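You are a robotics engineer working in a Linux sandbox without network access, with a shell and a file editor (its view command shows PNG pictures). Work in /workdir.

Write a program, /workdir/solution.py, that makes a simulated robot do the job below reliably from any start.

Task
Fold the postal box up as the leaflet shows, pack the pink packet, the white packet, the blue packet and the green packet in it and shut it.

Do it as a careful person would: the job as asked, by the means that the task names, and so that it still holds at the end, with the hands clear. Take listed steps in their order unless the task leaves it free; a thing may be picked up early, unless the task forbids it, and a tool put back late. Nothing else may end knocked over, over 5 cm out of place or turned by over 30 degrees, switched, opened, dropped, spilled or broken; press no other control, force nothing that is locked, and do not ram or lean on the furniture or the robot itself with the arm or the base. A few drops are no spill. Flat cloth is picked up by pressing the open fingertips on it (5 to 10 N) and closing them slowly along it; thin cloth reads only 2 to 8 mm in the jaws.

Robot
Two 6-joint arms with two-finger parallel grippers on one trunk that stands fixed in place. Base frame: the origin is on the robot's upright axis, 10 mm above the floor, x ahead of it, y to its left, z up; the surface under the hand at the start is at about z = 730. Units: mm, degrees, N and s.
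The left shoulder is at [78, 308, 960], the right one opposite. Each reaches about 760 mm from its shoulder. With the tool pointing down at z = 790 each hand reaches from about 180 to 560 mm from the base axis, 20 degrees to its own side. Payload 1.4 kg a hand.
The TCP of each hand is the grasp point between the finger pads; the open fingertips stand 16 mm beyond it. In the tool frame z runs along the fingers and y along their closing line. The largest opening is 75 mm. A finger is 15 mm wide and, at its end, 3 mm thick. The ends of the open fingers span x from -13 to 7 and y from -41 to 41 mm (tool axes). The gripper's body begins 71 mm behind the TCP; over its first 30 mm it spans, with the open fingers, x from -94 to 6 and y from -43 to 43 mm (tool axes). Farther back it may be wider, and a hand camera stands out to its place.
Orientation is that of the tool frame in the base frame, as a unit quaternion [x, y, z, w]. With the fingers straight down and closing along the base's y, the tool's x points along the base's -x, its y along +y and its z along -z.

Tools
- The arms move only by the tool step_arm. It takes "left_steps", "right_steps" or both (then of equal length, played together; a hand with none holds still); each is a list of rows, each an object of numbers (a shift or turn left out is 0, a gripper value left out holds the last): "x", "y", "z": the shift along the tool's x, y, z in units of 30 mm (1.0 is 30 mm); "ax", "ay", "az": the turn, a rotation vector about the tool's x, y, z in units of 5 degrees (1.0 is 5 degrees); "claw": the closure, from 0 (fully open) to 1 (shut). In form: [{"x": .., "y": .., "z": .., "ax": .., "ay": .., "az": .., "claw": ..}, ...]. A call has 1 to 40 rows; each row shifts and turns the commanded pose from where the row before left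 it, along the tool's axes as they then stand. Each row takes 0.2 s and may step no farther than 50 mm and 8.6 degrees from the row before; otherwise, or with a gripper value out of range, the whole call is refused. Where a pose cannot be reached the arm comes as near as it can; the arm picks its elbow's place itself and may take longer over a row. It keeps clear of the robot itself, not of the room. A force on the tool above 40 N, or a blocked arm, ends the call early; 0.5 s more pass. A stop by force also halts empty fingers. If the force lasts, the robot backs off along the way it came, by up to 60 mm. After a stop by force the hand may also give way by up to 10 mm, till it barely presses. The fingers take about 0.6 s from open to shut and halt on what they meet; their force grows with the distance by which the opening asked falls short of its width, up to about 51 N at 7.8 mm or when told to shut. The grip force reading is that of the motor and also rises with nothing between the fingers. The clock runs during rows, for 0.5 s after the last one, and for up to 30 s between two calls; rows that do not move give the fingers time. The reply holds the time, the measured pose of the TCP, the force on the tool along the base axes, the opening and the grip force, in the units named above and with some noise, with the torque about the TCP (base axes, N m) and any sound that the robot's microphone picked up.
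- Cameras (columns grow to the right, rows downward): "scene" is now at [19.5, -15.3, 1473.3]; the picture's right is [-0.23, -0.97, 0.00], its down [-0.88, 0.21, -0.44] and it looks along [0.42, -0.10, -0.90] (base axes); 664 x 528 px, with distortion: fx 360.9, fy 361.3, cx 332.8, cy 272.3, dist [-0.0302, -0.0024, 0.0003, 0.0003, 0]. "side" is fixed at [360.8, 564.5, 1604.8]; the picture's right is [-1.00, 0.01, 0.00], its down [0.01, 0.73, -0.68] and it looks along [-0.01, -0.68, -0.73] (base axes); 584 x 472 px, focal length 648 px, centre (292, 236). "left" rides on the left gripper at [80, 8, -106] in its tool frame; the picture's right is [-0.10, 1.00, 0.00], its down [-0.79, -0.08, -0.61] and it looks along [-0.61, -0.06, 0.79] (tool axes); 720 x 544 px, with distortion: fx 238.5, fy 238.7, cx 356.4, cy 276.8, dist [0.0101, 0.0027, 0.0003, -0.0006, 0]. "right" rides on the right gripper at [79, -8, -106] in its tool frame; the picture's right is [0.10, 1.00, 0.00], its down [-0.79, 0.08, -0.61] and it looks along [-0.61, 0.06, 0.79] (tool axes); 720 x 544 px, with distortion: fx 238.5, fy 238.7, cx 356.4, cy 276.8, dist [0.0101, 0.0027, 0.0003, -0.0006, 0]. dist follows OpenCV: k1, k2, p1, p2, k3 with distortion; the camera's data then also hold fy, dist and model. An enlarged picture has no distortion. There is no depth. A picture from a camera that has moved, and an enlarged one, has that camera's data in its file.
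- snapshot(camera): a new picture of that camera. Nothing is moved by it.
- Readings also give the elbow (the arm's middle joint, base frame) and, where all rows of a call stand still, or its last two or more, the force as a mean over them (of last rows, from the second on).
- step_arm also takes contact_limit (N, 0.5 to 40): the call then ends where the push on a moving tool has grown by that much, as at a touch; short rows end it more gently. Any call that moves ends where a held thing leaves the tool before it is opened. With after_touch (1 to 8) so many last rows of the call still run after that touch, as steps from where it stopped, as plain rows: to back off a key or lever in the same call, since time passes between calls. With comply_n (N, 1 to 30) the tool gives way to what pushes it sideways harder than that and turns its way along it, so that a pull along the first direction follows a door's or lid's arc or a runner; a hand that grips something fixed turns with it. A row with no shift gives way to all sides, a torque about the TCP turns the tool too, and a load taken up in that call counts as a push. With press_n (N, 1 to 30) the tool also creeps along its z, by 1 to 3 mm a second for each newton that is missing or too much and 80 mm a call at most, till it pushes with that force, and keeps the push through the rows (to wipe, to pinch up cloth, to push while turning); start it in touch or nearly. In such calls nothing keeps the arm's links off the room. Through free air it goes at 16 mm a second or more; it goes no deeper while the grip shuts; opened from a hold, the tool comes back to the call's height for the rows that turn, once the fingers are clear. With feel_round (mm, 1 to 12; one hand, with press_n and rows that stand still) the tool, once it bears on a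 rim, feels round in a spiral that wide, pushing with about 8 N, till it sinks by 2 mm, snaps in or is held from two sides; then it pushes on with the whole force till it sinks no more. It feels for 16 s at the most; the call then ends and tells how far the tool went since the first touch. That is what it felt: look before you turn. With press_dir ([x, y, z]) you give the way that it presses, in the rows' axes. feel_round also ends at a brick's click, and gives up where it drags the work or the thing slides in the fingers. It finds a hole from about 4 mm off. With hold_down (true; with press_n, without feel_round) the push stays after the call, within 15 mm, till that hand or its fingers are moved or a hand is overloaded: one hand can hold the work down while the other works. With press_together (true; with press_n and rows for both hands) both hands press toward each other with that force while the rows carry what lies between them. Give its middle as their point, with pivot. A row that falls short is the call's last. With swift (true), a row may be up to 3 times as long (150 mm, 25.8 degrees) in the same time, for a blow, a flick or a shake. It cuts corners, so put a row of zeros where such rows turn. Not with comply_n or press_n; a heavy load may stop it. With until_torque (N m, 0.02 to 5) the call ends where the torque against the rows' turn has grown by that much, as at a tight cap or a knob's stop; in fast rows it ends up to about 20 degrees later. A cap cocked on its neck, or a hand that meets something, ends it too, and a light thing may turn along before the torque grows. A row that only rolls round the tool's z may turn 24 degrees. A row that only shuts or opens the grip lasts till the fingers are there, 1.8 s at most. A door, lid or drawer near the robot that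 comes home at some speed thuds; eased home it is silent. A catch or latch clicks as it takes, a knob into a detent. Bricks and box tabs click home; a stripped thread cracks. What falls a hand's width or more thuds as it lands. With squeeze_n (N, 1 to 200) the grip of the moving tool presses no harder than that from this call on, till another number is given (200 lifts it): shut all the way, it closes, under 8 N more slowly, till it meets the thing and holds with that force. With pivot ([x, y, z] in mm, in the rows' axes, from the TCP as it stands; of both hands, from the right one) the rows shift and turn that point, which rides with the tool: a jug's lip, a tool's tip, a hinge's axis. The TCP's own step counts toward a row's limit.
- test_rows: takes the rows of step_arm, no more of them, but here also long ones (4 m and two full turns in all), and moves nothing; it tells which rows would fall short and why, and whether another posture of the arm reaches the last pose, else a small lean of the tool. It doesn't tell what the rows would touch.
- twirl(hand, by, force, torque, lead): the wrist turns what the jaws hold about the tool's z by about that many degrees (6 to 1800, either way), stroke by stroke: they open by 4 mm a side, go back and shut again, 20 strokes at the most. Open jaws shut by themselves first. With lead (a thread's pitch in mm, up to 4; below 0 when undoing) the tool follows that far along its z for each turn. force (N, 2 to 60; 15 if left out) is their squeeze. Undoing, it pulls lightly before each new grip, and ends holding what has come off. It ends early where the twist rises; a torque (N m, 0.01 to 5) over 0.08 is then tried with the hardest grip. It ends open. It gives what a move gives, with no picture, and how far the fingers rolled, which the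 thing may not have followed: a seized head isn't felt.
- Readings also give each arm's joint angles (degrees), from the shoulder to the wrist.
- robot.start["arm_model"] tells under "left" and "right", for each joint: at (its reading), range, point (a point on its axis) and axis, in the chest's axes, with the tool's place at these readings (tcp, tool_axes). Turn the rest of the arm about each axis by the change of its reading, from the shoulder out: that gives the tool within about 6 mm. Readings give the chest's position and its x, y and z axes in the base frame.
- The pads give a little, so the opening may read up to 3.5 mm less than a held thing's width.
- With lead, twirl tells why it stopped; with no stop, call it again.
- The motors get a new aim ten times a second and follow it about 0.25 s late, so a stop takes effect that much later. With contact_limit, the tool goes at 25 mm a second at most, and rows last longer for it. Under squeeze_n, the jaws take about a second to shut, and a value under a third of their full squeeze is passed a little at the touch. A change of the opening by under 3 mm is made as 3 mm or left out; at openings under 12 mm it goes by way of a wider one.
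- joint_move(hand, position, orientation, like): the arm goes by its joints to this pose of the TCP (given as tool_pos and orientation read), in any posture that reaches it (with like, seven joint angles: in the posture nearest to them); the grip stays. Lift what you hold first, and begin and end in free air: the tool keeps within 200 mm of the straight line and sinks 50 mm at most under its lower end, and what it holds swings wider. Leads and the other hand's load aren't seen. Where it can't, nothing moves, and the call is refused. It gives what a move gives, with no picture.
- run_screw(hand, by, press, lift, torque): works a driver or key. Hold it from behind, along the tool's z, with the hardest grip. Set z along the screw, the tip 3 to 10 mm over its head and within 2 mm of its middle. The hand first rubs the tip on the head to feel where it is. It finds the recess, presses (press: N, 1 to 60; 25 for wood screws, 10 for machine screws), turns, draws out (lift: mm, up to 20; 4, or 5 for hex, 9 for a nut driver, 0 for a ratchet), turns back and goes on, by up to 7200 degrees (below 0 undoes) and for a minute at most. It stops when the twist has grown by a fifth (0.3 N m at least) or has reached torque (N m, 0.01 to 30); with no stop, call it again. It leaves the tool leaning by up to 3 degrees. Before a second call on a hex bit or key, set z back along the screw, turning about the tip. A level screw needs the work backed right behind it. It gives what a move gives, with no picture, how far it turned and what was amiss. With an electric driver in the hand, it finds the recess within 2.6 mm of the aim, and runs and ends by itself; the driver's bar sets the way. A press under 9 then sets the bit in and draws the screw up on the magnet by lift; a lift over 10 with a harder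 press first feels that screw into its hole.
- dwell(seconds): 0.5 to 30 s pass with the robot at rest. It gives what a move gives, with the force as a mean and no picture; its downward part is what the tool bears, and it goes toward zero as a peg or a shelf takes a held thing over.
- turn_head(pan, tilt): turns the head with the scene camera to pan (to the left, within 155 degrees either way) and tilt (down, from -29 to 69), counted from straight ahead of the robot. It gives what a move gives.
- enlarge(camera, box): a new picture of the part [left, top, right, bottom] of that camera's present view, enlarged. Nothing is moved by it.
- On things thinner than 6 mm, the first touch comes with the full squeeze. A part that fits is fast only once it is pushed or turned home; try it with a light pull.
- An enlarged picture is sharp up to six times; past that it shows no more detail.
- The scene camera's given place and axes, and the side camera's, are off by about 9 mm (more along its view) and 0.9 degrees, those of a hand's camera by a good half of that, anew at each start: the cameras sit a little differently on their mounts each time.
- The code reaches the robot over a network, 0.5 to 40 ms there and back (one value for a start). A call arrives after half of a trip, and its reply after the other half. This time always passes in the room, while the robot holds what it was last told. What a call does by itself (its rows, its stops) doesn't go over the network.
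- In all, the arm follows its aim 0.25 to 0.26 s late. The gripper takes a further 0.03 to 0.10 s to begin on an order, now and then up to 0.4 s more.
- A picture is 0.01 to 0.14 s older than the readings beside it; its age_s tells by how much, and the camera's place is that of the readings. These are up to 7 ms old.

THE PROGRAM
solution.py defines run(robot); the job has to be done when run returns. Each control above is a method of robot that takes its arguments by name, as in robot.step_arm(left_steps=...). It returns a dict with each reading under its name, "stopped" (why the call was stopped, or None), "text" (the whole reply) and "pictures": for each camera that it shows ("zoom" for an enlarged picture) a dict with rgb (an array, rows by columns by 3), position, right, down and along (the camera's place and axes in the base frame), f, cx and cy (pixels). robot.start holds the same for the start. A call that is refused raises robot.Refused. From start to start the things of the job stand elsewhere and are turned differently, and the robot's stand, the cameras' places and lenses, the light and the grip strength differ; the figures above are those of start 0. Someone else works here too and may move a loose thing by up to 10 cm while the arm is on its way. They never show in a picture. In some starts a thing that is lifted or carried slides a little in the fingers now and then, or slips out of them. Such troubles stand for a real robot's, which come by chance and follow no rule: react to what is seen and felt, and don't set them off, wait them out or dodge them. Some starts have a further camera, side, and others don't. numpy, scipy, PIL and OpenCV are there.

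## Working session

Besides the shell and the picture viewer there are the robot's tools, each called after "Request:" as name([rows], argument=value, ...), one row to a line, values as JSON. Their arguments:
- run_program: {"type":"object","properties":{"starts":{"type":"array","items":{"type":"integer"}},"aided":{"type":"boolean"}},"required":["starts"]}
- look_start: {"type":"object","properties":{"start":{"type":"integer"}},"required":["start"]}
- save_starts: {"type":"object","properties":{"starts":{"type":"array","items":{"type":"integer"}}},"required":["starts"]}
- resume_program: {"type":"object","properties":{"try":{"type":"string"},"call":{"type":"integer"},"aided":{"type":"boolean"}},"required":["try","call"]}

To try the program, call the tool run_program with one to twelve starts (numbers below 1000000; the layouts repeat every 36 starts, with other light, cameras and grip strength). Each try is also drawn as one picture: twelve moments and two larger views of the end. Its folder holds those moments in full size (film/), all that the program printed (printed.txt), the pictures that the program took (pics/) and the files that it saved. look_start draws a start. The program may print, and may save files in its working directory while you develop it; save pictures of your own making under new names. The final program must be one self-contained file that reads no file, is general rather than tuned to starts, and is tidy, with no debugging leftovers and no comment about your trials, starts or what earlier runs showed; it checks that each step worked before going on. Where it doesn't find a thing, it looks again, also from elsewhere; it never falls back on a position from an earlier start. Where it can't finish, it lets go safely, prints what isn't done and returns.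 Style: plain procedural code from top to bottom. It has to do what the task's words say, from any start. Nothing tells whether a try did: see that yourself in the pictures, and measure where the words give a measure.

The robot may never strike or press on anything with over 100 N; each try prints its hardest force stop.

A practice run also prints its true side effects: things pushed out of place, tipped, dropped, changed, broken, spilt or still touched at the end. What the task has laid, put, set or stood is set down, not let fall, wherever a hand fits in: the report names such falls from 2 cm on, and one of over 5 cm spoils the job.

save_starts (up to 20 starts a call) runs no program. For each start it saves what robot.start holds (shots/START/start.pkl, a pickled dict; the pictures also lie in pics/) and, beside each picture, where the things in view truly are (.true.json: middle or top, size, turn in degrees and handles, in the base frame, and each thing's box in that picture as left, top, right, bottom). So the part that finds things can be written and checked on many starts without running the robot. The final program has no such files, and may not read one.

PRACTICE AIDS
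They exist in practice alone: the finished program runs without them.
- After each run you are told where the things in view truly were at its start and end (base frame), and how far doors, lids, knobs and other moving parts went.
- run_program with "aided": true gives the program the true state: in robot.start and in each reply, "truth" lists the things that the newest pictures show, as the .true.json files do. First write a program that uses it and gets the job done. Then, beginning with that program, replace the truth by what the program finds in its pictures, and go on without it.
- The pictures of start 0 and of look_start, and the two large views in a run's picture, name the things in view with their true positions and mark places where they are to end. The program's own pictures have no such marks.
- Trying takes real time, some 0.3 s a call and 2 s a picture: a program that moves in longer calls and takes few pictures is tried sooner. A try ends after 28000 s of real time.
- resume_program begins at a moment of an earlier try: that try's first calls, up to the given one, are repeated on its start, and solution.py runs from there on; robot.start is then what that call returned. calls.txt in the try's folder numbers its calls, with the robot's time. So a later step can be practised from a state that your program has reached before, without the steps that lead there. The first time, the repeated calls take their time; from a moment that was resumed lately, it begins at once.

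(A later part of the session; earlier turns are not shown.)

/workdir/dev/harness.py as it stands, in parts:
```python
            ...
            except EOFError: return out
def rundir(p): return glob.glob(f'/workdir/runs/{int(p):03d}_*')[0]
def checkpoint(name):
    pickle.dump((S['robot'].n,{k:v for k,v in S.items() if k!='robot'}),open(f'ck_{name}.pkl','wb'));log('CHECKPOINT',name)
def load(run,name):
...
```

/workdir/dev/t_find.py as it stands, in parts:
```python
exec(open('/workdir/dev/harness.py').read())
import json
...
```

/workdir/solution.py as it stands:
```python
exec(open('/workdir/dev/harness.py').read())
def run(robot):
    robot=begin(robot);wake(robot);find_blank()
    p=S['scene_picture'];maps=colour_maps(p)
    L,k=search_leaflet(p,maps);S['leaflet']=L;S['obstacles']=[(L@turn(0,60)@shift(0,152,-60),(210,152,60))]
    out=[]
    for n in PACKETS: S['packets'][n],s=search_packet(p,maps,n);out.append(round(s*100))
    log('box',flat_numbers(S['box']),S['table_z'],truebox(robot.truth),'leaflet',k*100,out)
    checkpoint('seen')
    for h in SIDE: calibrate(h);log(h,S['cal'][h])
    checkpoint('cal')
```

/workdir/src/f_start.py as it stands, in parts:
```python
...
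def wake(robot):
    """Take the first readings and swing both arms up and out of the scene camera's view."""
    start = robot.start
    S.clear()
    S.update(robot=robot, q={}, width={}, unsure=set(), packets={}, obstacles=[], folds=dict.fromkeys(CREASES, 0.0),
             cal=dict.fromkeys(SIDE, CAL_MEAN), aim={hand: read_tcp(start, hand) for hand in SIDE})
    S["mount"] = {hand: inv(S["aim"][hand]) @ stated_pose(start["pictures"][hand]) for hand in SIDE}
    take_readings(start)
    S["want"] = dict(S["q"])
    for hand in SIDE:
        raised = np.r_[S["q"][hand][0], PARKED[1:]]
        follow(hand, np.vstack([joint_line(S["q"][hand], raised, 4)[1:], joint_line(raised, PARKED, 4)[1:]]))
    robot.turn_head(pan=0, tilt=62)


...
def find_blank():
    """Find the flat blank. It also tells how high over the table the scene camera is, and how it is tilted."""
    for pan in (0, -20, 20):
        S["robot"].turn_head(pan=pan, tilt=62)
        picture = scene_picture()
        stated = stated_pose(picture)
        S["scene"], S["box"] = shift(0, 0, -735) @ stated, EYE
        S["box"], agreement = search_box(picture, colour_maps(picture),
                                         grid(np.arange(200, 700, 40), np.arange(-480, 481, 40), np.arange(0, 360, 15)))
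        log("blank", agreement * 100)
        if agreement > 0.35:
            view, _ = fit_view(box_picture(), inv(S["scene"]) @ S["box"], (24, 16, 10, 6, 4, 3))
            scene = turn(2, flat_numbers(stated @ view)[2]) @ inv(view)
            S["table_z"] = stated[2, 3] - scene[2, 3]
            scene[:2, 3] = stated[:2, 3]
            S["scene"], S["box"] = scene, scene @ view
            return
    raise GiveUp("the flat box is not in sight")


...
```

Request:
run_program(starts=[24,32,25], aided=true)

```text
start 24: the program crashed; ended at 0 s after 0 calls; force stops 0; side effects: none; picture: runs/064_start24/film.png
truly, at the start (base frame, mm): postal box middle [255.0, -172.0, 737.0], turned 119.0 degrees; packet middle [492.0, 13.0, 748.0], turned -167.0 degrees; postal box inside top [254.0, -173.0, 738.0], turned 119.0 degrees; packet middle [518.0, -61.0, 745.0], turned 40.0 degrees; packet middle [518.0, -252.0, 746.0], turned 104.0 degrees; packet middle [577.0, -181.0, 749.0], turned 118.0 degrees; postal box left side middle [319.0, -286.0, 737.0], turned to 0.0 degrees (shut 90.0, open 0.0); postal box left back ear middle [218.0, -342.0, 737.0], turned to 0.0 degrees (shut 90.0, open 0.0); postal box left front ear middle [421.0, -229.0, 737.0], turned to -0.0 degrees (shut 90.0, open 0.0); postal box back wall middle [154.0, -228.0, 737.0], turned to -0.0 degrees (shut 90.0, open 0.0); postal box leaflet middle [349.0, -526.0, 868.0], turned -146.0 degrees; postal box front wall middle [356.0, -116.0, 737.0], turned to -0.0 degrees (shut 90.0, open 0.0); postal box wall top middle [380.0, -102.0, 737.0], turned to -0.0 degrees (shut 90.0, open 0.0); postal box inner wall middle [404.0, -89.0, 737.0], turned to 0.0 degrees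 (shut 90.0, open 0.0); postal box left lid wing middle [114.0, -389.0, 737.0], turned to 0.0 degrees (shut 90.0, open 0.0); postal box right side middle [191.0, -58.0, 737.0], turned to 0.0 degrees (shut 90.0, open 0.0)
truly, at the end (base frame, mm): postal box middle [255.0, -172.0, 737.0], turned 119.0 degrees; packet middle [492.0, 13.0, 748.0], turned -167.0 degrees; postal box inside top [254.0, -173.0, 738.0], turned 119.0 degrees; packet middle [518.0, -61.0, 745.0], turned 40.0 degrees; packet middle [518.0, -252.0, 746.0], turned 104.0 degrees; packet middle [577.0, -181.0, 749.0], turned 118.0 degrees; postal box left side middle [319.0, -286.0, 737.0], turned to 0.0 degrees (shut 90.0, open 0.0); postal box left back ear middle [218.0, -342.0, 737.0], turned to 0.0 degrees (shut 90.0, open 0.0); postal box left front ear middle [421.0, -229.0, 737.0], turned to -0.0 degrees (shut 90.0, open 0.0); postal box back wall middle [154.0, -228.0, 737.0], turned to -0.0 degrees (shut 90.0, open 0.0); postal box leaflet middle [349.0, -526.0, 868.0], turned -146.0 degrees; postal box front wall middle [356.0, -116.0, 737.0], turned to -0.0 degrees (shut 90.0, open 0.0); postal box wall top middle [380.0, -102.0, 737.0], turned to -0.0 degrees (shut 90.0, open 0.0); postal box inner wall middle [404.0, -89.0, 737.0], turned to 0.0 degrees (shut 90.0, open 0.0); postal box left lid wing middle [114.0, -389.0, 737.0], turned to 0.0 degrees (shut 90.0, open 0.0); postal box right side middle [191.0, -58.0, 737.0], turned to 0.0 degrees (shut 90.0, open 0.0)
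truly, parts that move: postal box left side turns from 90 (shut) to 0 (open) degrees: 0 at the start, 0 to 0 on the way, 0 at the end; postal box left back ear turns from 90 (shut) to 0 (open) degrees: 0 at the start, 0 to 0 on the way, 0 at the end; postal box left front ear turns from 90 (shut) to 0 (open) degrees: -0 at the start, -0 to -0 on the way, -0 at the end; postal box back wall turns from 90 (shut) to 0 (open) degrees: -0 at the start, -0 to -0 on the way, -0 at the end; postal box front wall turns from 90 (shut) to 0 (open) degrees: -0 at the start, -0 to -0 on the way, -0 at the end; postal box wall top turns from 90 (shut) to 0 (open) degrees: -0 at the start, -0 to -0 on the way, -0 at the end; postal box inner wall turns from 90 (shut) to 0 (open) degrees: 0 at the start, 0 to 0 on the way, 0 at the end; postal box left lid wing turns from 90 (shut) to 0 (open) degrees: 0 at the start, 0 to 0 on the way, 0 at the end
Traceback (most recent call last):
  File "solution.py", line 3, in run
    robot=begin(robot);wake(robot);find_blank()
                       ~~~~^^^^^^^
  File "/workdir/src/f_start.py", line 14, in wake
    follow(hand, np.vstack([joint_line(S["q"][hand], raised, 4)[1:], joint_line(raised, PARKED, 4)[1:]]))
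    ~~~~~~^^^^^^^^^^^^^^^^^^^^^^^^^^^^^^^^^^^^^^^^^^^^^^^^^^^^^^^^^^^^^^^^^^^^^^^^^^^^^^^^^^^^^^^^^^^^^^^
  File "/workdir/src/d_move.py", line 86, in follow
    aims = path + TRAIL * np.tanh(change / 0.08) + force_lead(hand, path, force, spot) + lead
                                                   ~~~~~~~~~~^^^^^^^^^^^^^^^^^^^^^^^^^
  File "/workdir/src/d_move.py", line 75, in force_lead
    tips = tip_pose(hand, q[:, None] + np.vstack([np.zeros(6), 0.01 * np.eye(6)]))
  File "/workdir/src/a_geometry.py", line 168, in tip_pose
    return true_frames(hand, S["q"][hand] if q is None else q)[-1] @ TIP
           ~~~~~~~~~~~^^^^^^^^^^^^^^^^^^^^^^^^^^^^^^^^^^^^^^^^
  File "/workdir/src/a_geometry.py", line 162, in true_frames
    base = true_foot(hand, cal)
  File "/workdir/src/a_geometry.py", line 156, in true_foot
    return shift(0, 0, -S["table_z"]) @ foot(hand) @ motion(cal[:6])
                        ~^^^^^^^^^^^
KeyError: 'table_z'

start 32: the program crashed; ended at 0 s after 0 calls; force stops 0; side effects: none; picture: runs/064_start32/film.png
truly, at the start (base frame, mm): postal box middle [484.0, -273.0, 749.0], turned -177.0 degrees; packet middle [406.0, 177.0, 761.0], turned 61.0 degrees; postal box inside top [484.0, -275.0, 751.0], turned -177.0 degrees; packet middle [414.0, -19.0, 757.0], turned 80.0 degrees; packet middle [475.0, 67.0, 758.0], turned -33.0 degrees; packet middle [599.0, 100.0, 762.0], turned 126.0 degrees; postal box right side middle [354.0, -280.0, 749.0], turned to 0.0 degrees (shut 90.0, open 0.0); postal box right front ear middle [348.0, -163.0, 749.0], turned to -0.0 degrees (shut 90.0, open 0.0); postal box right back ear middle [360.0, -395.0, 749.0], turned to 0.0 degrees (shut 90.0, open 0.0); link lead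 middle [498.0, 370.0, 751.0]; postal box front wall middle [478.0, -158.0, 749.0], turned to -0.0 degrees (shut 90.0, open 0.0); postal box wall top middle [477.0, -130.0, 749.0], turned to -0.0 degrees (shut 90.0, open 0.0); postal box inner wall middle [475.0, -104.0, 749.0], turned to 0.0 degrees (shut 90.0, open 0.0); link lead middle [476.0, 257.0, 751.0]; postal box back wall middle [490.0, -389.0, 749.0], turned to -0.0 degrees (shut 90.0, open 0.0); postal box right lid wing middle [375.0, -509.0, 749.0], turned to 0.0 degrees (shut 90.0, open 0.0)
truly, at the end (base frame, mm): postal box middle [484.0, -273.0, 749.0], turned -177.0 degrees; packet middle [406.0, 177.0, 761.0], turned 61.0 degrees; postal box inside top [484.0, -275.0, 751.0], turned -177.0 degrees; packet middle [414.0, -19.0, 757.0], turned 80.0 degrees; packet middle [475.0, 67.0, 758.0], turned -33.0 degrees; packet middle [599.0, 100.0, 762.0], turned 126.0 degrees; postal box right side middle [354.0, -280.0, 749.0], turned to 0.0 degrees (shut 90.0, open 0.0); postal box right front ear middle [348.0, -163.0, 749.0], turned to -0.0 degrees (shut 90.0, open 0.0); postal box right back ear middle [360.0, -395.0, 749.0], turned to 0.0 degrees (shut 90.0, open 0.0); link lead middle [498.0, 370.0, 751.0]; postal box front wall middle [478.0, -158.0, 749.0], turned to -0.0 degrees (shut 90.0, open 0.0); postal box wall top middle [477.0, -130.0, 749.0], turned to -0.0 degrees (shut 90.0, open 0.0); postal box inner wall middle [475.0, -104.0, 749.0], turned to 0.0 degrees (shut 90.0, open 0.0); link lead middle [476.0, 257.0, 751.0]; postal box back wall middle [490.0, -389.0, 749.0], turned to -0.0 degrees (shut 90.0, open 0.0); postal box right lid wing middle [375.0, -509.0, 749.0], turned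 to 0.0 degrees (shut 90.0, open 0.0)
truly, parts that move: postal box right side turns from 90 (shut) to 0 (open) degrees: 0 at the start, 0 to 0 on the way, 0 at the end; postal box right front ear turns from 90 (shut) to 0 (open) degrees: -0 at the start, -0 to -0 on the way, -0 at the end; postal box right back ear turns from 90 (shut) to 0 (open) degrees: 0 at the start, 0 to 0 on the way, 0 at the end; postal box front wall turns from 90 (shut) to 0 (open) degrees: -0 at the start, -0 to -0 on the way, -0 at the end; postal box wall top turns from 90 (shut) to 0 (open) degrees: -0 at the start, -0 to -0 on the way, -0 at the end; postal box inner wall turns from 90 (shut) to 0 (open) degrees: 0 at the start, 0 to 0 on the way, 0 at the end; postal box back wall turns from 90 (shut) to 0 (open) degrees: -0 at the start, -0 to -0 on the way, -0 at the end; postal box right lid wing turns from 90 (shut) to 0 (open) degrees: 0 at the start, 0 to 0 on the way, 0 at the end
Traceback (most recent call last):
  File "solution.py", line 3, in run
    robot=begin(robot);wake(robot);find_blank()
                       ~~~~^^^^^^^
  File "/workdir/src/f_start.py", line 14, in wake
    follow(hand, np.vstack([joint_line(S["q"][hand], raised, 4)[1:], joint_line(raised, PARKED, 4)[1:]]))
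    ~~~~~~^^^^^^^^^^^^^^^^^^^^^^^^^^^^^^^^^^^^^^^^^^^^^^^^^^^^^^^^^^^^^^^^^^^^^^^^^^^^^^^^^^^^^^^^^^^^^^^
  File "/workdir/src/d_move.py", line 86, in follow
    aims = path + TRAIL * np.tanh(change / 0.08) + force_lead(hand, path, force, spot) + lead
                                                   ~~~~~~~~~~^^^^^^^^^^^^^^^^^^^^^^^^^
  File "/workdir/src/d_move.py", line 75, in force_lead
    tips = tip_pose(hand, q[:, None] + np.vstack([np.zeros(6), 0.01 * np.eye(6)]))
  File "/workdir/src/a_geometry.py", line 168, in tip_pose
    return true_frames(hand, S["q"][hand] if q is None else q)[-1] @ TIP
           ~~~~~~~~~~~^^^^^^^^^^^^^^^^^^^^^^^^^^^^^^^^^^^^^^^^
  File "/workdir/src/a_geometry.py", line 162, in true_frames
    base = true_foot(hand, cal)
  File "/workdir/src/a_geometry.py", line 156, in true_foot
    return shift(0, 0, -S["table_z"]) @ foot(hand) @ motion(cal[:6])
                        ~^^^^^^^^^^^
KeyError: 'table_z'

start 25: the program crashed; ended at 0 s after 0 calls; force stops 0; side effects: none; picture: runs/064_start25/film.png
truly, at the start (base frame, mm): postal box middle [399.0, -1.0, 736.0], turned 151.0 degrees; packet middle [579.0, 335.0, 748.0], turned -2.0 degrees; postal box inside top [398.0, -2.0, 738.0], turned 151.0 degrees; packet middle [517.0, 255.0, 744.0], turned 3.0 degrees; packet middle [587.0, 162.0, 745.0], turned -153.0 degrees; packet middle [694.0, 255.0, 749.0], turned -61.0 degrees; postal box back wall middle [344.0, -103.0, 736.0], turned to -0.0 degrees (shut 90.0, open 0.0); postal box right back ear middle [229.0, -40.0, 736.0], turned to 0.0 degrees (shut 90.0, open 0.0); postal box lid middle [291.0, -200.0, 736.0], turned to 0.0 degrees (shut 90.0, open 0.0); postal box right side middle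 [284.0, 61.0, 736.0], turned to 0.0 degrees (shut 90.0, open 0.0); postal box right lid wing middle [183.0, -145.0, 736.0], turned to 0.0 degrees (shut 90.0, open 0.0); postal box left back ear middle [459.0, -164.0, 736.0], turned to 0.0 degrees (shut 90.0, open 0.0); postal box left side middle [514.0, -63.0, 736.0], turned to 0.0 degrees (shut 90.0, open 0.0); postal box right front ear middle [340.0, 165.0, 736.0], turned to -0.0 degrees (shut 90.0, open 0.0); postal box left lid wing middle [395.0, -260.0, 736.0], turned to 0.0 degrees (shut 90.0, open 0.0); postal box front wall middle [454.0, 101.0, 736.0], turned to -0.0 degrees (shut 90.0, open 0.0)
truly, at the end (base frame, mm): postal box middle [399.0, -1.0, 736.0], turned 151.0 degrees; packet middle [579.0, 335.0, 748.0], turned -2.0 degrees; postal box inside top [398.0, -2.0, 738.0], turned 151.0 degrees; packet middle [517.0, 255.0, 744.0], turned 3.0 degrees; packet middle [587.0, 162.0, 745.0], turned -153.0 degrees; packet middle [694.0, 255.0, 749.0], turned -61.0 degrees; postal box back wall middle [344.0, -103.0, 736.0], turned to -0.0 degrees (shut 90.0, open 0.0); postal box right back ear middle [229.0, -40.0, 736.0], turned to 0.0 degrees (shut 90.0, open 0.0); postal box lid middle [291.0, -200.0, 736.0], turned to 0.0 degrees (shut 90.0, open 0.0); postal box right side middle [284.0, 61.0, 736.0], turned to 0.0 degrees (shut 90.0, open 0.0); postal box right lid wing middle [183.0, -145.0, 736.0], turned to 0.0 degrees (shut 90.0, open 0.0); postal box left back ear middle [459.0, -164.0, 736.0], turned to 0.0 degrees (shut 90.0, open 0.0); postal box left side middle [514.0, -63.0, 736.0], turned to 0.0 degrees (shut 90.0, open 0.0); postal box right front ear middle [340.0, 165.0, 736.0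], turned to -0.0 degrees (shut 90.0, open 0.0); postal box left lid wing middle [395.0, -260.0, 736.0], turned to 0.0 degrees (shut 90.0, open 0.0); postal box front wall middle [454.0, 101.0, 736.0], turned to -0.0 degrees (shut 90.0, open 0.0)
truly, parts that move: postal box back wall turns from 90 (shut) to 0 (open) degrees: -0 at the start, -0 to -0 on the way, -0 at the end; postal box right back ear turns from 90 (shut) to 0 (open) degrees: 0 at the start, 0 to 0 on the way, 0 at the end; postal box lid turns from 90 (shut) to 0 (open) degrees: 0 at the start, 0 to 0 on the way, 0 at the end; postal box right side turns from 90 (shut) to 0 (open) degrees: 0 at the start, 0 to 0 on the way, 0 at the end; postal box right lid wing turns from 90 (shut) to 0 (open) degrees: 0 at the start, 0 to 0 on the way, 0 at the end; postal box left back ear turns from 90 (shut) to 0 (open) degrees: 0 at the start, 0 to 0 on the way, 0 at the end; postal box left side turns from 90 (shut) to 0 (open) degrees: 0 at the start, 0 to 0 on the way, 0 at the end; postal box right front ear turns from 90 (shut) to 0 (open) degrees: -0 at the start, -0 to -0 on the way, -0 at the end
Traceback (most recent call last):
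  File "solution.py", line 3, in run
    robot=begin(robot);wake(robot);find_blank()
                       ~~~~^^^^^^^
  File "/workdir/src/f_start.py", line 14, in wake
    follow(hand, np.vstack([joint_line(S["q"][hand], raised, 4)[1:], joint_line(raised, PARKED, 4)[1:]]))
    ~~~~~~^^^^^^^^^^^^^^^^^^^^^^^^^^^^^^^^^^^^^^^^^^^^^^^^^^^^^^^^^^^^^^^^^^^^^^^^^^^^^^^^^^^^^^^^^^^^^^^
  File "/workdir/src/d_move.py", line 86, in follow
    aims = path + TRAIL * np.tanh(change / 0.08) + force_lead(hand, path, force, spot) + lead
                                                   ~~~~~~~~~~^^^^^^^^^^^^^^^^^^^^^^^^^
  File "/workdir/src/d_move.py", line 75, in force_lead
    tips = tip_pose(hand, q[:, None] + np.vstack([np.zeros(6), 0.01 * np.eye(6)]))
  File "/workdir/src/a_geometry.py", line 168, in tip_pose
    return true_frames(hand, S["q"][hand] if q is None else q)[-1] @ TIP
           ~~~~~~~~~~~^^^^^^^^^^^^^^^^^^^^^^^^^^^^^^^^^^^^^^^^
  File "/workdir/src/a_geometry.py", line 162, in true_frames
    base = true_foot(hand, cal)
  File "/workdir/src/a_geometry.py", line 156, in true_foot
    return shift(0, 0, -S["table_z"]) @ foot(hand) @ motion(cal[:6])
                        ~^^^^^^^^^^^
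KeyError: 'table_z'
```

```bash
cd /workdir; for d in runs/06[4-6]*; do echo $d; cut -d' ' -f2- $d/o.txt | tr -s ' ' | sed 's/cal left//; s/cal right//' | tr '\n' '|'; echo; done
```

```text
runs/064_start24

runs/064_start25

runs/064_start32
```

```bash
cd /workdir && sed -i 's/             cal=dict.fromkeys(SIDE, CAL_MEAN), aim/             table_z=735.0, cal=dict.fromkeys(SIDE, CAL_MEAN), aim/; s/shift(0, 0, -735) @ stated/shift(0, 0, -S["table_z"]) @ stated/' src/f_start.py && python3 - <<'E'
h=open('/workdir/dev/harness.py').read()
h=h.replace("def rundir(p): return glob.glob(f'/workdir/runs/{int(p):03d}_*')[0]","""def rundir(p):
    r,s=p if isinstance(p,tuple) else (p,'*')
    return glob.glob(f'/workdir/runs/{int(r):03d}_start{s}')[0]""")
open('/workdir/dev/harness.py','w').write(h)
E
```

```text
(no output)
```

Request:
run_program(starts=[24], aided=true)

```text
start 24: the program ran to its end; ended at 125 s after 77 calls; force stops 0; side effects: none; picture: runs/065_start24/film.png
truly, at the start (base frame, mm): postal box middle [255.0, -172.0, 737.0], turned 119.0 degrees; packet middle [492.0, 13.0, 748.0], turned -167.0 degrees; postal box inside top [254.0, -173.0, 738.0], turned 119.0 degrees; packet middle [518.0, -61.0, 745.0], turned 40.0 degrees; packet middle [518.0, -252.0, 746.0], turned 104.0 degrees; packet middle [577.0, -181.0, 749.0], turned 118.0 degrees; postal box left side middle [319.0, -286.0, 737.0], turned to 0.0 degrees (shut 90.0, open 0.0); postal box left back ear middle [218.0, -342.0, 737.0], turned to 0.0 degrees (shut 90.0, open 0.0); postal box left front ear middle [421.0, -229.0, 737.0], turned to -0.0 degrees (shut 90.0, open 0.0); postal box back wall middle [154.0, -228.0, 737.0], turned to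 -0.0 degrees (shut 90.0, open 0.0); postal box leaflet middle [349.0, -526.0, 868.0], turned -146.0 degrees; postal box front wall middle [356.0, -116.0, 737.0], turned to -0.0 degrees (shut 90.0, open 0.0); postal box wall top middle [380.0, -102.0, 737.0], turned to -0.0 degrees (shut 90.0, open 0.0); postal box inner wall middle [404.0, -89.0, 737.0], turned to 0.0 degrees (shut 90.0, open 0.0); postal box left lid wing middle [114.0, -389.0, 737.0], turned to 0.0 degrees (shut 90.0, open 0.0); postal box right side middle [191.0, -58.0, 737.0], turned to 0.0 degrees (shut 90.0, open 0.0)
truly, at the end (base frame, mm): postal box middle [255.0, -172.0, 737.0], turned 119.0 degrees; packet middle [492.0, 13.0, 748.0], turned -167.0 degrees; postal box inside top [254.0, -173.0, 738.0], turned 119.0 degrees; packet middle [518.0, -61.0, 745.0], turned 40.0 degrees; packet middle [518.0, -252.0, 746.0], turned 104.0 degrees; packet middle [577.0, -181.0, 749.0], turned 118.0 degrees; postal box leaflet middle [349.0, -526.0, 868.0], turned -146.0 degrees; postal box left back ear middle [218.0, -342.0, 737.0], turned to 0.0 degrees (shut 90.0, open 0.0); postal box left lid wing middle [114.0, -389.0, 737.0], turned to 0.0 degrees (shut 90.0, open 0.0); postal box left side middle [319.0, -286.0, 737.0], turned to 0.0 degrees (shut 90.0, open 0.0); postal box back wall middle [154.0, -228.0, 737.0], turned to -0.0 degrees (shut 90.0, open 0.0); postal box lid middle [58.0, -282.0, 737.0], turned to 0.0 degrees (shut 90.0, open 0.0); postal box left front ear middle [421.0, -229.0, 737.0], turned to -0.0 degrees (shut 90.0, open 0.0)
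truly, parts that move: postal box left side turns from 90 (shut) to 0 (open) degrees: 0 at the start, 0 to 0 on the way, 0 at the end; postal box left back ear turns from 90 (shut) to 0 (open) degrees: 0 at the start, 0 to 0 on the way, 0 at the end; postal box left front ear turns from 90 (shut) to 0 (open) degrees: -0 at the start, -0 to -0 on the way, -0 at the end; postal box back wall turns from 90 (shut) to 0 (open) degrees: -0 at the start, -0 to -0 on the way, -0 at the end; postal box front wall turns from 90 (shut) to 0 (open) degrees: -0 at the start, -0 to -0 on the way, -0 at the end; postal box wall top turns from 90 (shut) to 0 (open) degrees: -0 at the start, -0 to -0 on the way, -0 at the end; postal box inner wall turns from 90 (shut) to 0 (open) degrees: 0 at the start, 0 to 0 on the way, 0 at the end; postal box left lid wing turns from 90 (shut) to 0 (open) degrees: 0 at the start, 0 to 0 on the way, 0 at the end
```

```bash
cd /workdir; for d in runs/065*; do echo $d; cut -d' ' -f2- $d/o.txt | tr -s ' ' | sed 's/cal left//; s/cal right//' | tr '\n' '|'; echo; done; du -sh runs runs/065*; df -h /workdir | tail -1
```

```text
runs/065_start24
blank 47.1|box [ 250.1 -166.5 29.6] 744.8 ([255.0, -172.0, 737.0], 29.0, 0) leaflet 102.8 [78, 85, 80, 70]|CHECKPOINT seen| 75 [2.6 5. 6.5] 1 20.5| 51 [-1.9 1.7 3.1] 1 20.5| 165 [-2. -0.7 3.2] 2 19.5| 116 [3.3 3.8 1.2] 3 19.0| 167 [ 3. 2.5 -0.7] 4 19.4| 120 [-0. 1.6 -0.3] 5 20.6| 148 [ 1.8 1.2 -3.2] 6 22.5| 135 [ 1.8 1. -2.3] 7 25.4| 120 [ 1.4 2.4 -0.8] 8 25.9| 139 [ 0.2 -1.3 -0.3] 9 26.3| 100 [ 1.6 -0.2 -1.1] 10 28.9|left [-0.7 0.9 7.4 -0.2 -1.4 0.3 -0. 0.3 0.2 1.4 0.2 0.3 0. 0.1 0.1 0.5 1.8 0. 3. 2.3 0.3 0.1 -0.1 -0.3]| 187 [-1.5 -4.1 9.7] 1 15.0| 137 [-1.2 8.6 -1.4] 2 16.7| 130 [ 1.3 -0.7 -1.8] 3 17.5| 38 [-0.4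 -0.3 0.4] 3 17.5| 69 [-1.9 -0.3 0.2] 3 17.5| 106 [ 1.7 -4.8 2. ] 4 17.3| 95 [-0.7 -1.5 0.7] 5 17.1| 128 [ 0.8 -0.8 -1.1] 6 20.1| 75 [-0.5 -1.5 1.2] 7 20.3| 167 [-0.3 -1.7 0.7] 8 20.8| 149 [-1.3 -1.6 0. ] 9 22.8|right [ 7.7 5.8 9.8 -0.2 -0.8 0.1 -0. 0.3 0.5 1.8 -0.3 -0.9 0. 0. 0.1 0.6 2.2 0. 3.1 -6.3 -0.9 -0.5 -0.2 -0.3]|CHECKPOINT cal|
4.3G	runs
/dev/vda        252G  6.5G   75G   8% /
```

```bash
cd /workdir && for r in 023 034 038; do tail -n +3 runs/${r}_start25/solution.py; echo; done; grep -v TEXT runs/038_start25/o.txt | cut -c1-120 | tail -n 22;  grep -v -e "want" runs/039_start25/o.txt | cut -c1-125 | sed 's/RS.*//'
```

```text
    robot=begin(robot,22,'sides');see();S['trace']=1
    for name in ('left front ear','right front ear','left back ear','right back ear'):
        a=np.linspace(S['folds'][name],160,10)
        log(push(push_moves(name,{name:a},crease_moment(name,a)/36,[(0,36)],(0,.5)),floor_holds([(x,y) for x in (-150,-50,50,150) for y in (-40,40)],12)));see()
        S['trace']=name=='left front ear'
    park('left','right');see()
    checkpoint('ears')

    robot=begin(robot,33,'front');see()
    S['trace']=1
    holds=floor_holds([(x,y) for x in (-55,-30,0) for y in (-40,0,40)],20)
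    S['watch']=('left side','right side','left front ear','right front ear')
    move=choose(roll_moves(),holds)
    take_hold(move['hold']);roll_front(move);see();leave_hold(move['hold'])
    park('left','right');see();sidez(80,(100,0,30))
    checkpoint('front')

    robot=begin(robot,33,'front');see()
    S['trace']=1
    S['plan']=((35,24,-4,-5,40),(35,21,-4,-12,50),(32,18,-4,-20,60),(25,15,-3,-22,70),(18,12,-2,-22,80),(12,6,-1,-22,90),(5,3,0,-22,90),(0,0,0,-20,90))
    holds=floor_holds([(x,y) for x in (-55,-25) for y in (-40,0,40)],20)
    S['watch']=('left side','right side','left front ear','right front ear')
    move=choose(roll_moves(),holds);log(move['score'])
    take_hold(move['hold'])
    hand, last = move["hand"], len(move["tips"]) - 3
    begin_move(move);go_through(move, 1, 1, 10)
    bear_through(move, 2, 11)
    S['move']=move;checkpoint('hooked')
    bear_through(move,12,last,floating=range(12,30))
    slide(hand,tip_pose(hand));tell()
    set_jaws(hand,32);go_through(move, last + 2, last + 2, 8)
    see();leave_hold(move['hold'])
    park('left','right');sidez(80,(100,0,30))
    checkpoint('front')

[496] 7 front 84/87 top 32/28 inner 63/60 LS 80 RS 78 LFE 89 RFE 95 | err 1 0 -4 | F -5 -1 3 w 75 2 | box 5 -2 0 0
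[497] 8 front 84/91 top 32/27 inner 63/60 LS 80 RS 79 LFE 94 RFE 96 | err -0 -0 -2 | F -5 -1 3 w 48 2 | box 5 -2 0 0
[498] 9 front 86/92 top 32/27 inner 68/64 LS 80 RS 80 LFE 97 RFE 97 | err 1 -0 2 | F -5 -0 -2 w 40 1 | box 5 -2 -1 0
[499] STOPPED stopped in row 1 (left hand): the held thing left the tool; the commanded pose is now the measured one
[501] 10 front 88/87 top 32/30 inner 88/80 LS 81 RS 81 LFE 89 RFE 89 | err 7 -1 5 | F -5 0 -10 w 33 1 | box 1 -2 -1 0
[502] 11 front 89/88 top 35/28 inner 105/88 LS 82 RS 82 LFE 89 RFE 89 | err 3 -1 12 | F -3 0 -12 w 25 3 | box 1 -2 -1 0
[503] STOPPED stopped in row 1 (left hand): the held thing left the tool; the commanded pose is now the measured one
[504] 11 front 89/91 top 35/33 inner 105/88 LS 83 RS 83 LFE 93 RFE 93 | err -2 0 9 | F -3 -0 -13 w 25 2 | box 0 -1 0 0
[504] CHECKPOINT hooked
[506] STOPPED stopped in row 4 (left hand): the held thing left the tool; the commanded pose is now the measured one
[507] 12 front 90/88 top 40/41 inner 105/96 LS 85 RS 85 LFE 89 RFE 89 | err -6 -1 1 | F -2 0 -4 w 24 4 | box -7 -3 0 0
[508] 13 front 90/88 top 50/43 inner 95/102 LS 86 RS 86 LFE 89 RFE 89 | err -5 -0 -0 | F -1 -0 -10 w 21 8 | box -7 -3 0 
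[509] 14 front 90/88 top 60/50 inner 88/100 LS 86 RS 86 LFE 89 RFE 89 | err -5 -0 -0 | F -1 -0 -19 w 20 20 | box -7 -3 0
[510] 15 front 90/89 top 70/53 inner 85/103 LS 87 RS 87 LFE 89 RFE 89 | err -4 -0 1 | F 1 0 -20 w 17 21 | box -7 -3 0 0
[511] 16 front 90/89 top 80/57 inner 82/106 LS 87 RS 87 LFE 90 RFE 90 | err -3 -1 3 | F 2 -0 -20 w 15 20 | box -7 -3 0 0
[513] 17 front 90/89 top 90/62 inner 78/109 LS 88 RS 88 LFE 90 RFE 90 | err -5 -1 4 | F 3 -0 -20 w 12 54 | box -7 -3 0 0
[514] 18 front 90/90 top 90/69 inner 85/110 LS 88 RS 88 LFE 90 RFE 90 | err -6 -1 3 | F 4 -0 -20 w 10 53 | box -7 -3 1 1
[515] 19 front 90/90 top 90/72 inner 90/108 LS 88 RS 88 LFE 90 RFE 90 | err -7 -1 3 | F 5 1 -20 w 9 53 | box -6 -3 1 1
[516] 19 front 90/90 top 90/72 inner 90/108 LS 88 RS 88 LFE 90 RFE 90 | err -5 -1 4 | F 7 -0 -19 w 9 52 | box -5 -4 1 1
[518]  ([386.0, -6.0, 737.0], 62.0, 1) front 90 top 72 inner 108 back -1 RS 88 RFE 90 RBE -3 LS 88 LFE 90 LBE 84
[521]  ([386.0, -5.0, 736.0], 62.0, 0) front 52 top 35 inner 63 RS 79 RFE 81 RBE -3 LS 81 LFE 83 LBE 84
[526] CHECKPOINT front
[506] STOPPED stopped in row 3 (left hand): the held thing left the tool; the commanded pose is now the measured one
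[518]  ([387.0, -7.0, 738.0], 63.0, 1) front 90 top 68 inner 112 back -2 
[522]  ([379.0, 3.0, 736.0], 66.0, 0) front 90 top 63 inner 116 
[528]  ([319.0, 28.0, 736.0], 67.0, 0) front 90 top 63 inner 117 
[528] CHECKPOINT pinched
[529] [30.5 54.8 80.1 62.6 86.5  6.4]
[530]  ([318.0, 28.0, 736.0], 68.0, 0) front 90 top 63 inner 117 
[531] [30.3 60.2 71.7 70.6 85.9  5.9]
[532]  ([318.0, 28.0, 736.0], 68.0, 0) front 90 top 63 inner 117 
[533] [30.2 63.8 66.2 75.6 85.6  5.6]
[534]  ([319.0, 27.0, 736.0], 68.0, 0) front 90 top 63 inner 117 
[535] [30.1 65.  64.3 77.2 85.5  5.5]
[536]  ([319.0, 27.0, 738.0], 68.0, 1) front 90 top 63 inner 116 
[537] [30.1 65.  64.3 77.2 85.5  5.5]
[538]  ([319.0, 27.0, 737.0], 68.0, 1) front 90 top 63 inner 116 
[539] [30.1 66.2 62.3 79.  85.4  5.4]
[540]  ([319.0, 27.0, 739.0], 68.0, 2) front 90 top 64 inner 116 
[541] [30.1 66.2 62.3 79.  85.4  5.4]
[542]  ([319.0, 27.0, 739.0], 68.0, 2) front 90 top 67 inner 113 
[543] [30.  67.5 60.3 80.7 85.3  5.3]
[544]  ([320.0, 26.0, 741.0], 68.0, 3) front 90 top 74 inner 106 back 1 
[545] TEXT heard: click, click
[545] [30.  67.5 60.3 80.7 85.3  5.3]
[546]  ([320.0, 26.0, 740.0], 68.0, 2) front 90 top 80 inner 101 back 1 
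[547] [30.  67.5 60.3 80.7 85.3  5.3]
[548]  ([320.0, 26.0, 740.0], 68.0, 2) front 90 top 80 inner 101 
[549] STOPPED stopped in row 3 (left hand): the force on the tool passed its limit at 42 N (the readings are from after the s
[549] [30.  67.5 60.3 80.7 85.3  5.3]
[550]  ([317.0, 28.0, 742.0], 68.0, 3) front 90 top 81 inner 100 back 1 
[553]  ([316.0, 28.0, 736.0], 68.0, 0) front 90 top 81 inner 100 
[555]  ([316.0, 28.0, 736.0], 68.0, 0) front 90 top 79 inner 100 
[557]  ([316.0, 28.0, 736.0], 68.0, 0) front 90 top 79 inner 100 
[559] CHECKPOINT front
```

```bash
cd /workdir && for r in 035 036 037; do tail -n +3 runs/${r}_start25/solution.py | grep -v -e "^ *holds" -e watch -e park -e checkp| cut -c1-170; grep -v -e TEXT -e want runs/${r}_start25/o.txt | sed 's/ [RL]S .*E [0-9-]*//; s/(\[.*\], //; s/| box.*//' | cut -c1-90 | tail -n 9 | head -n 7; echo; done
```

```text
    robot=begin(robot,33,'front');see()
    S['trace']=0
    moves=[m for m in roll_moves() if m['hand']=='left' and m['tips'][5][1,3]>10 and m['tips'][5][1,2]<-.1]
    move=choose(moves,holds)
    take_hold(move['hold'])
    hand, last = move["hand"], len(move["tips"]) - 3
    begin_move(move)
    go_through(move, 1, 1, 10); bear_through(move, 2, last - 2)
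    go_through(move, last, last);st(hand);tell()
    set_jaws(hand,18)
    low=shift(0,0,-10)@S['box']@move['tips'][last]
    slide(hand,low,4);st(hand);tell()
    set_jaws(hand,0,squeeze_n=15);st(hand);see()
    leave_hold(move['hold'])
    h=OTHER[hand]
    ms=[]
    for y,heading,lean,side in product((-45,-60),(0,180),(0,),(0,15,25,35)):
        tip=shift(87,y,55)@turn(0,side)@pointing(heading,lean)
        ms.append(make_move(h,[shift(0,0,30)@tip,shift(0,0,5)@tip,tip,tip],0,FRONT,side/5,[(0,0,0)]*3+[(0,0,-30)]))
    m=choose(ms,[make_move(hand,[inv(S['box'])@low]*2,10,FRONT,0)])
    log(m['score'],m['tips'][2])
    begin_move(m);go_through(m,1,2,4);st(h)
    for f in (10,15,20,25,30,35):
        ok=follow(h,[S['want'][h]],(0,0,-f));st(h,f);tell()
        if not ok: break
    go_through(m,0,0);tell()
    set_jaws(hand,32,squeeze_n=200);tell()
    go_through(move, last + 2, last + 2, 8)
[480]  61.0, 0) 

    robot=begin(robot,32,'raised');see()
    S['trace']=1
    move=choose(roll_moves(),holds);log(move['score'],move['hold']['tips'][2][:3].T)
    take_hold(move['hold']);roll_front(move);see();leave_hold(move['hold'])
[465] 10 front 90/109 top 88/39 inner 14/5 | err 22 10 -4 | F -13 -1 -6 
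[467] 11 front 90/112 top 90/39 inner 30/5 | err 18 9 6 | F -13 -2 -7 
[468] 12 front 90/119 top 90/39 inner 55/5 | err 3 9 15 | F -12 -3 -12 
[469] 12 front 90/122 top 90/39 inner 55/5 | err 2 8 14 | F -12 -4 -15 
[471]  64.0, 0) front 99 top 37 inner 4
[473]  64.0, 0) front 90 top 37 inner 4
[476]  64.0, 0) front 66 top 36 inner 4

    robot=begin(robot,26,'lift');see()
    S['trace']=1
    push(stand_moves(),holds,5);S['folds'].update(top=60,inner=30);see()
    move=choose(raise_moves(),holds)
    if S['folds']['front']<25: return
    move=choose(roll_moves(),holds);log(move['score'])
    take_hold(move['hold']);roll_front(move);see();leave_hold(move['hold'])
[470] 10 front 78/92 top 72/71 inner 40/8 | err -3 -2 9 | F -3 -2 -8 
[472] 11 front 80/91 top 78/87 inner 52/10 | err -4 -2 11 | F 1 -3 -14 
[473] 12 front 83/91 top 82/86 inner 66/12 | err -5 -3 21 | F 4 -4 -16 
[474] 13 front 87/90 top 86/87 inner 78/13 | err -11 -3 25 | F 9 -7 -26 
[475] 13 front 87/90 top 86/86 inner 78/14 | err -10 -1 21 | F 10 -9 -33 
[477]  61.0, 0) front 84 top 96 inner 7
[479]  61.0, 0) front 84 top 95 inner 8
```

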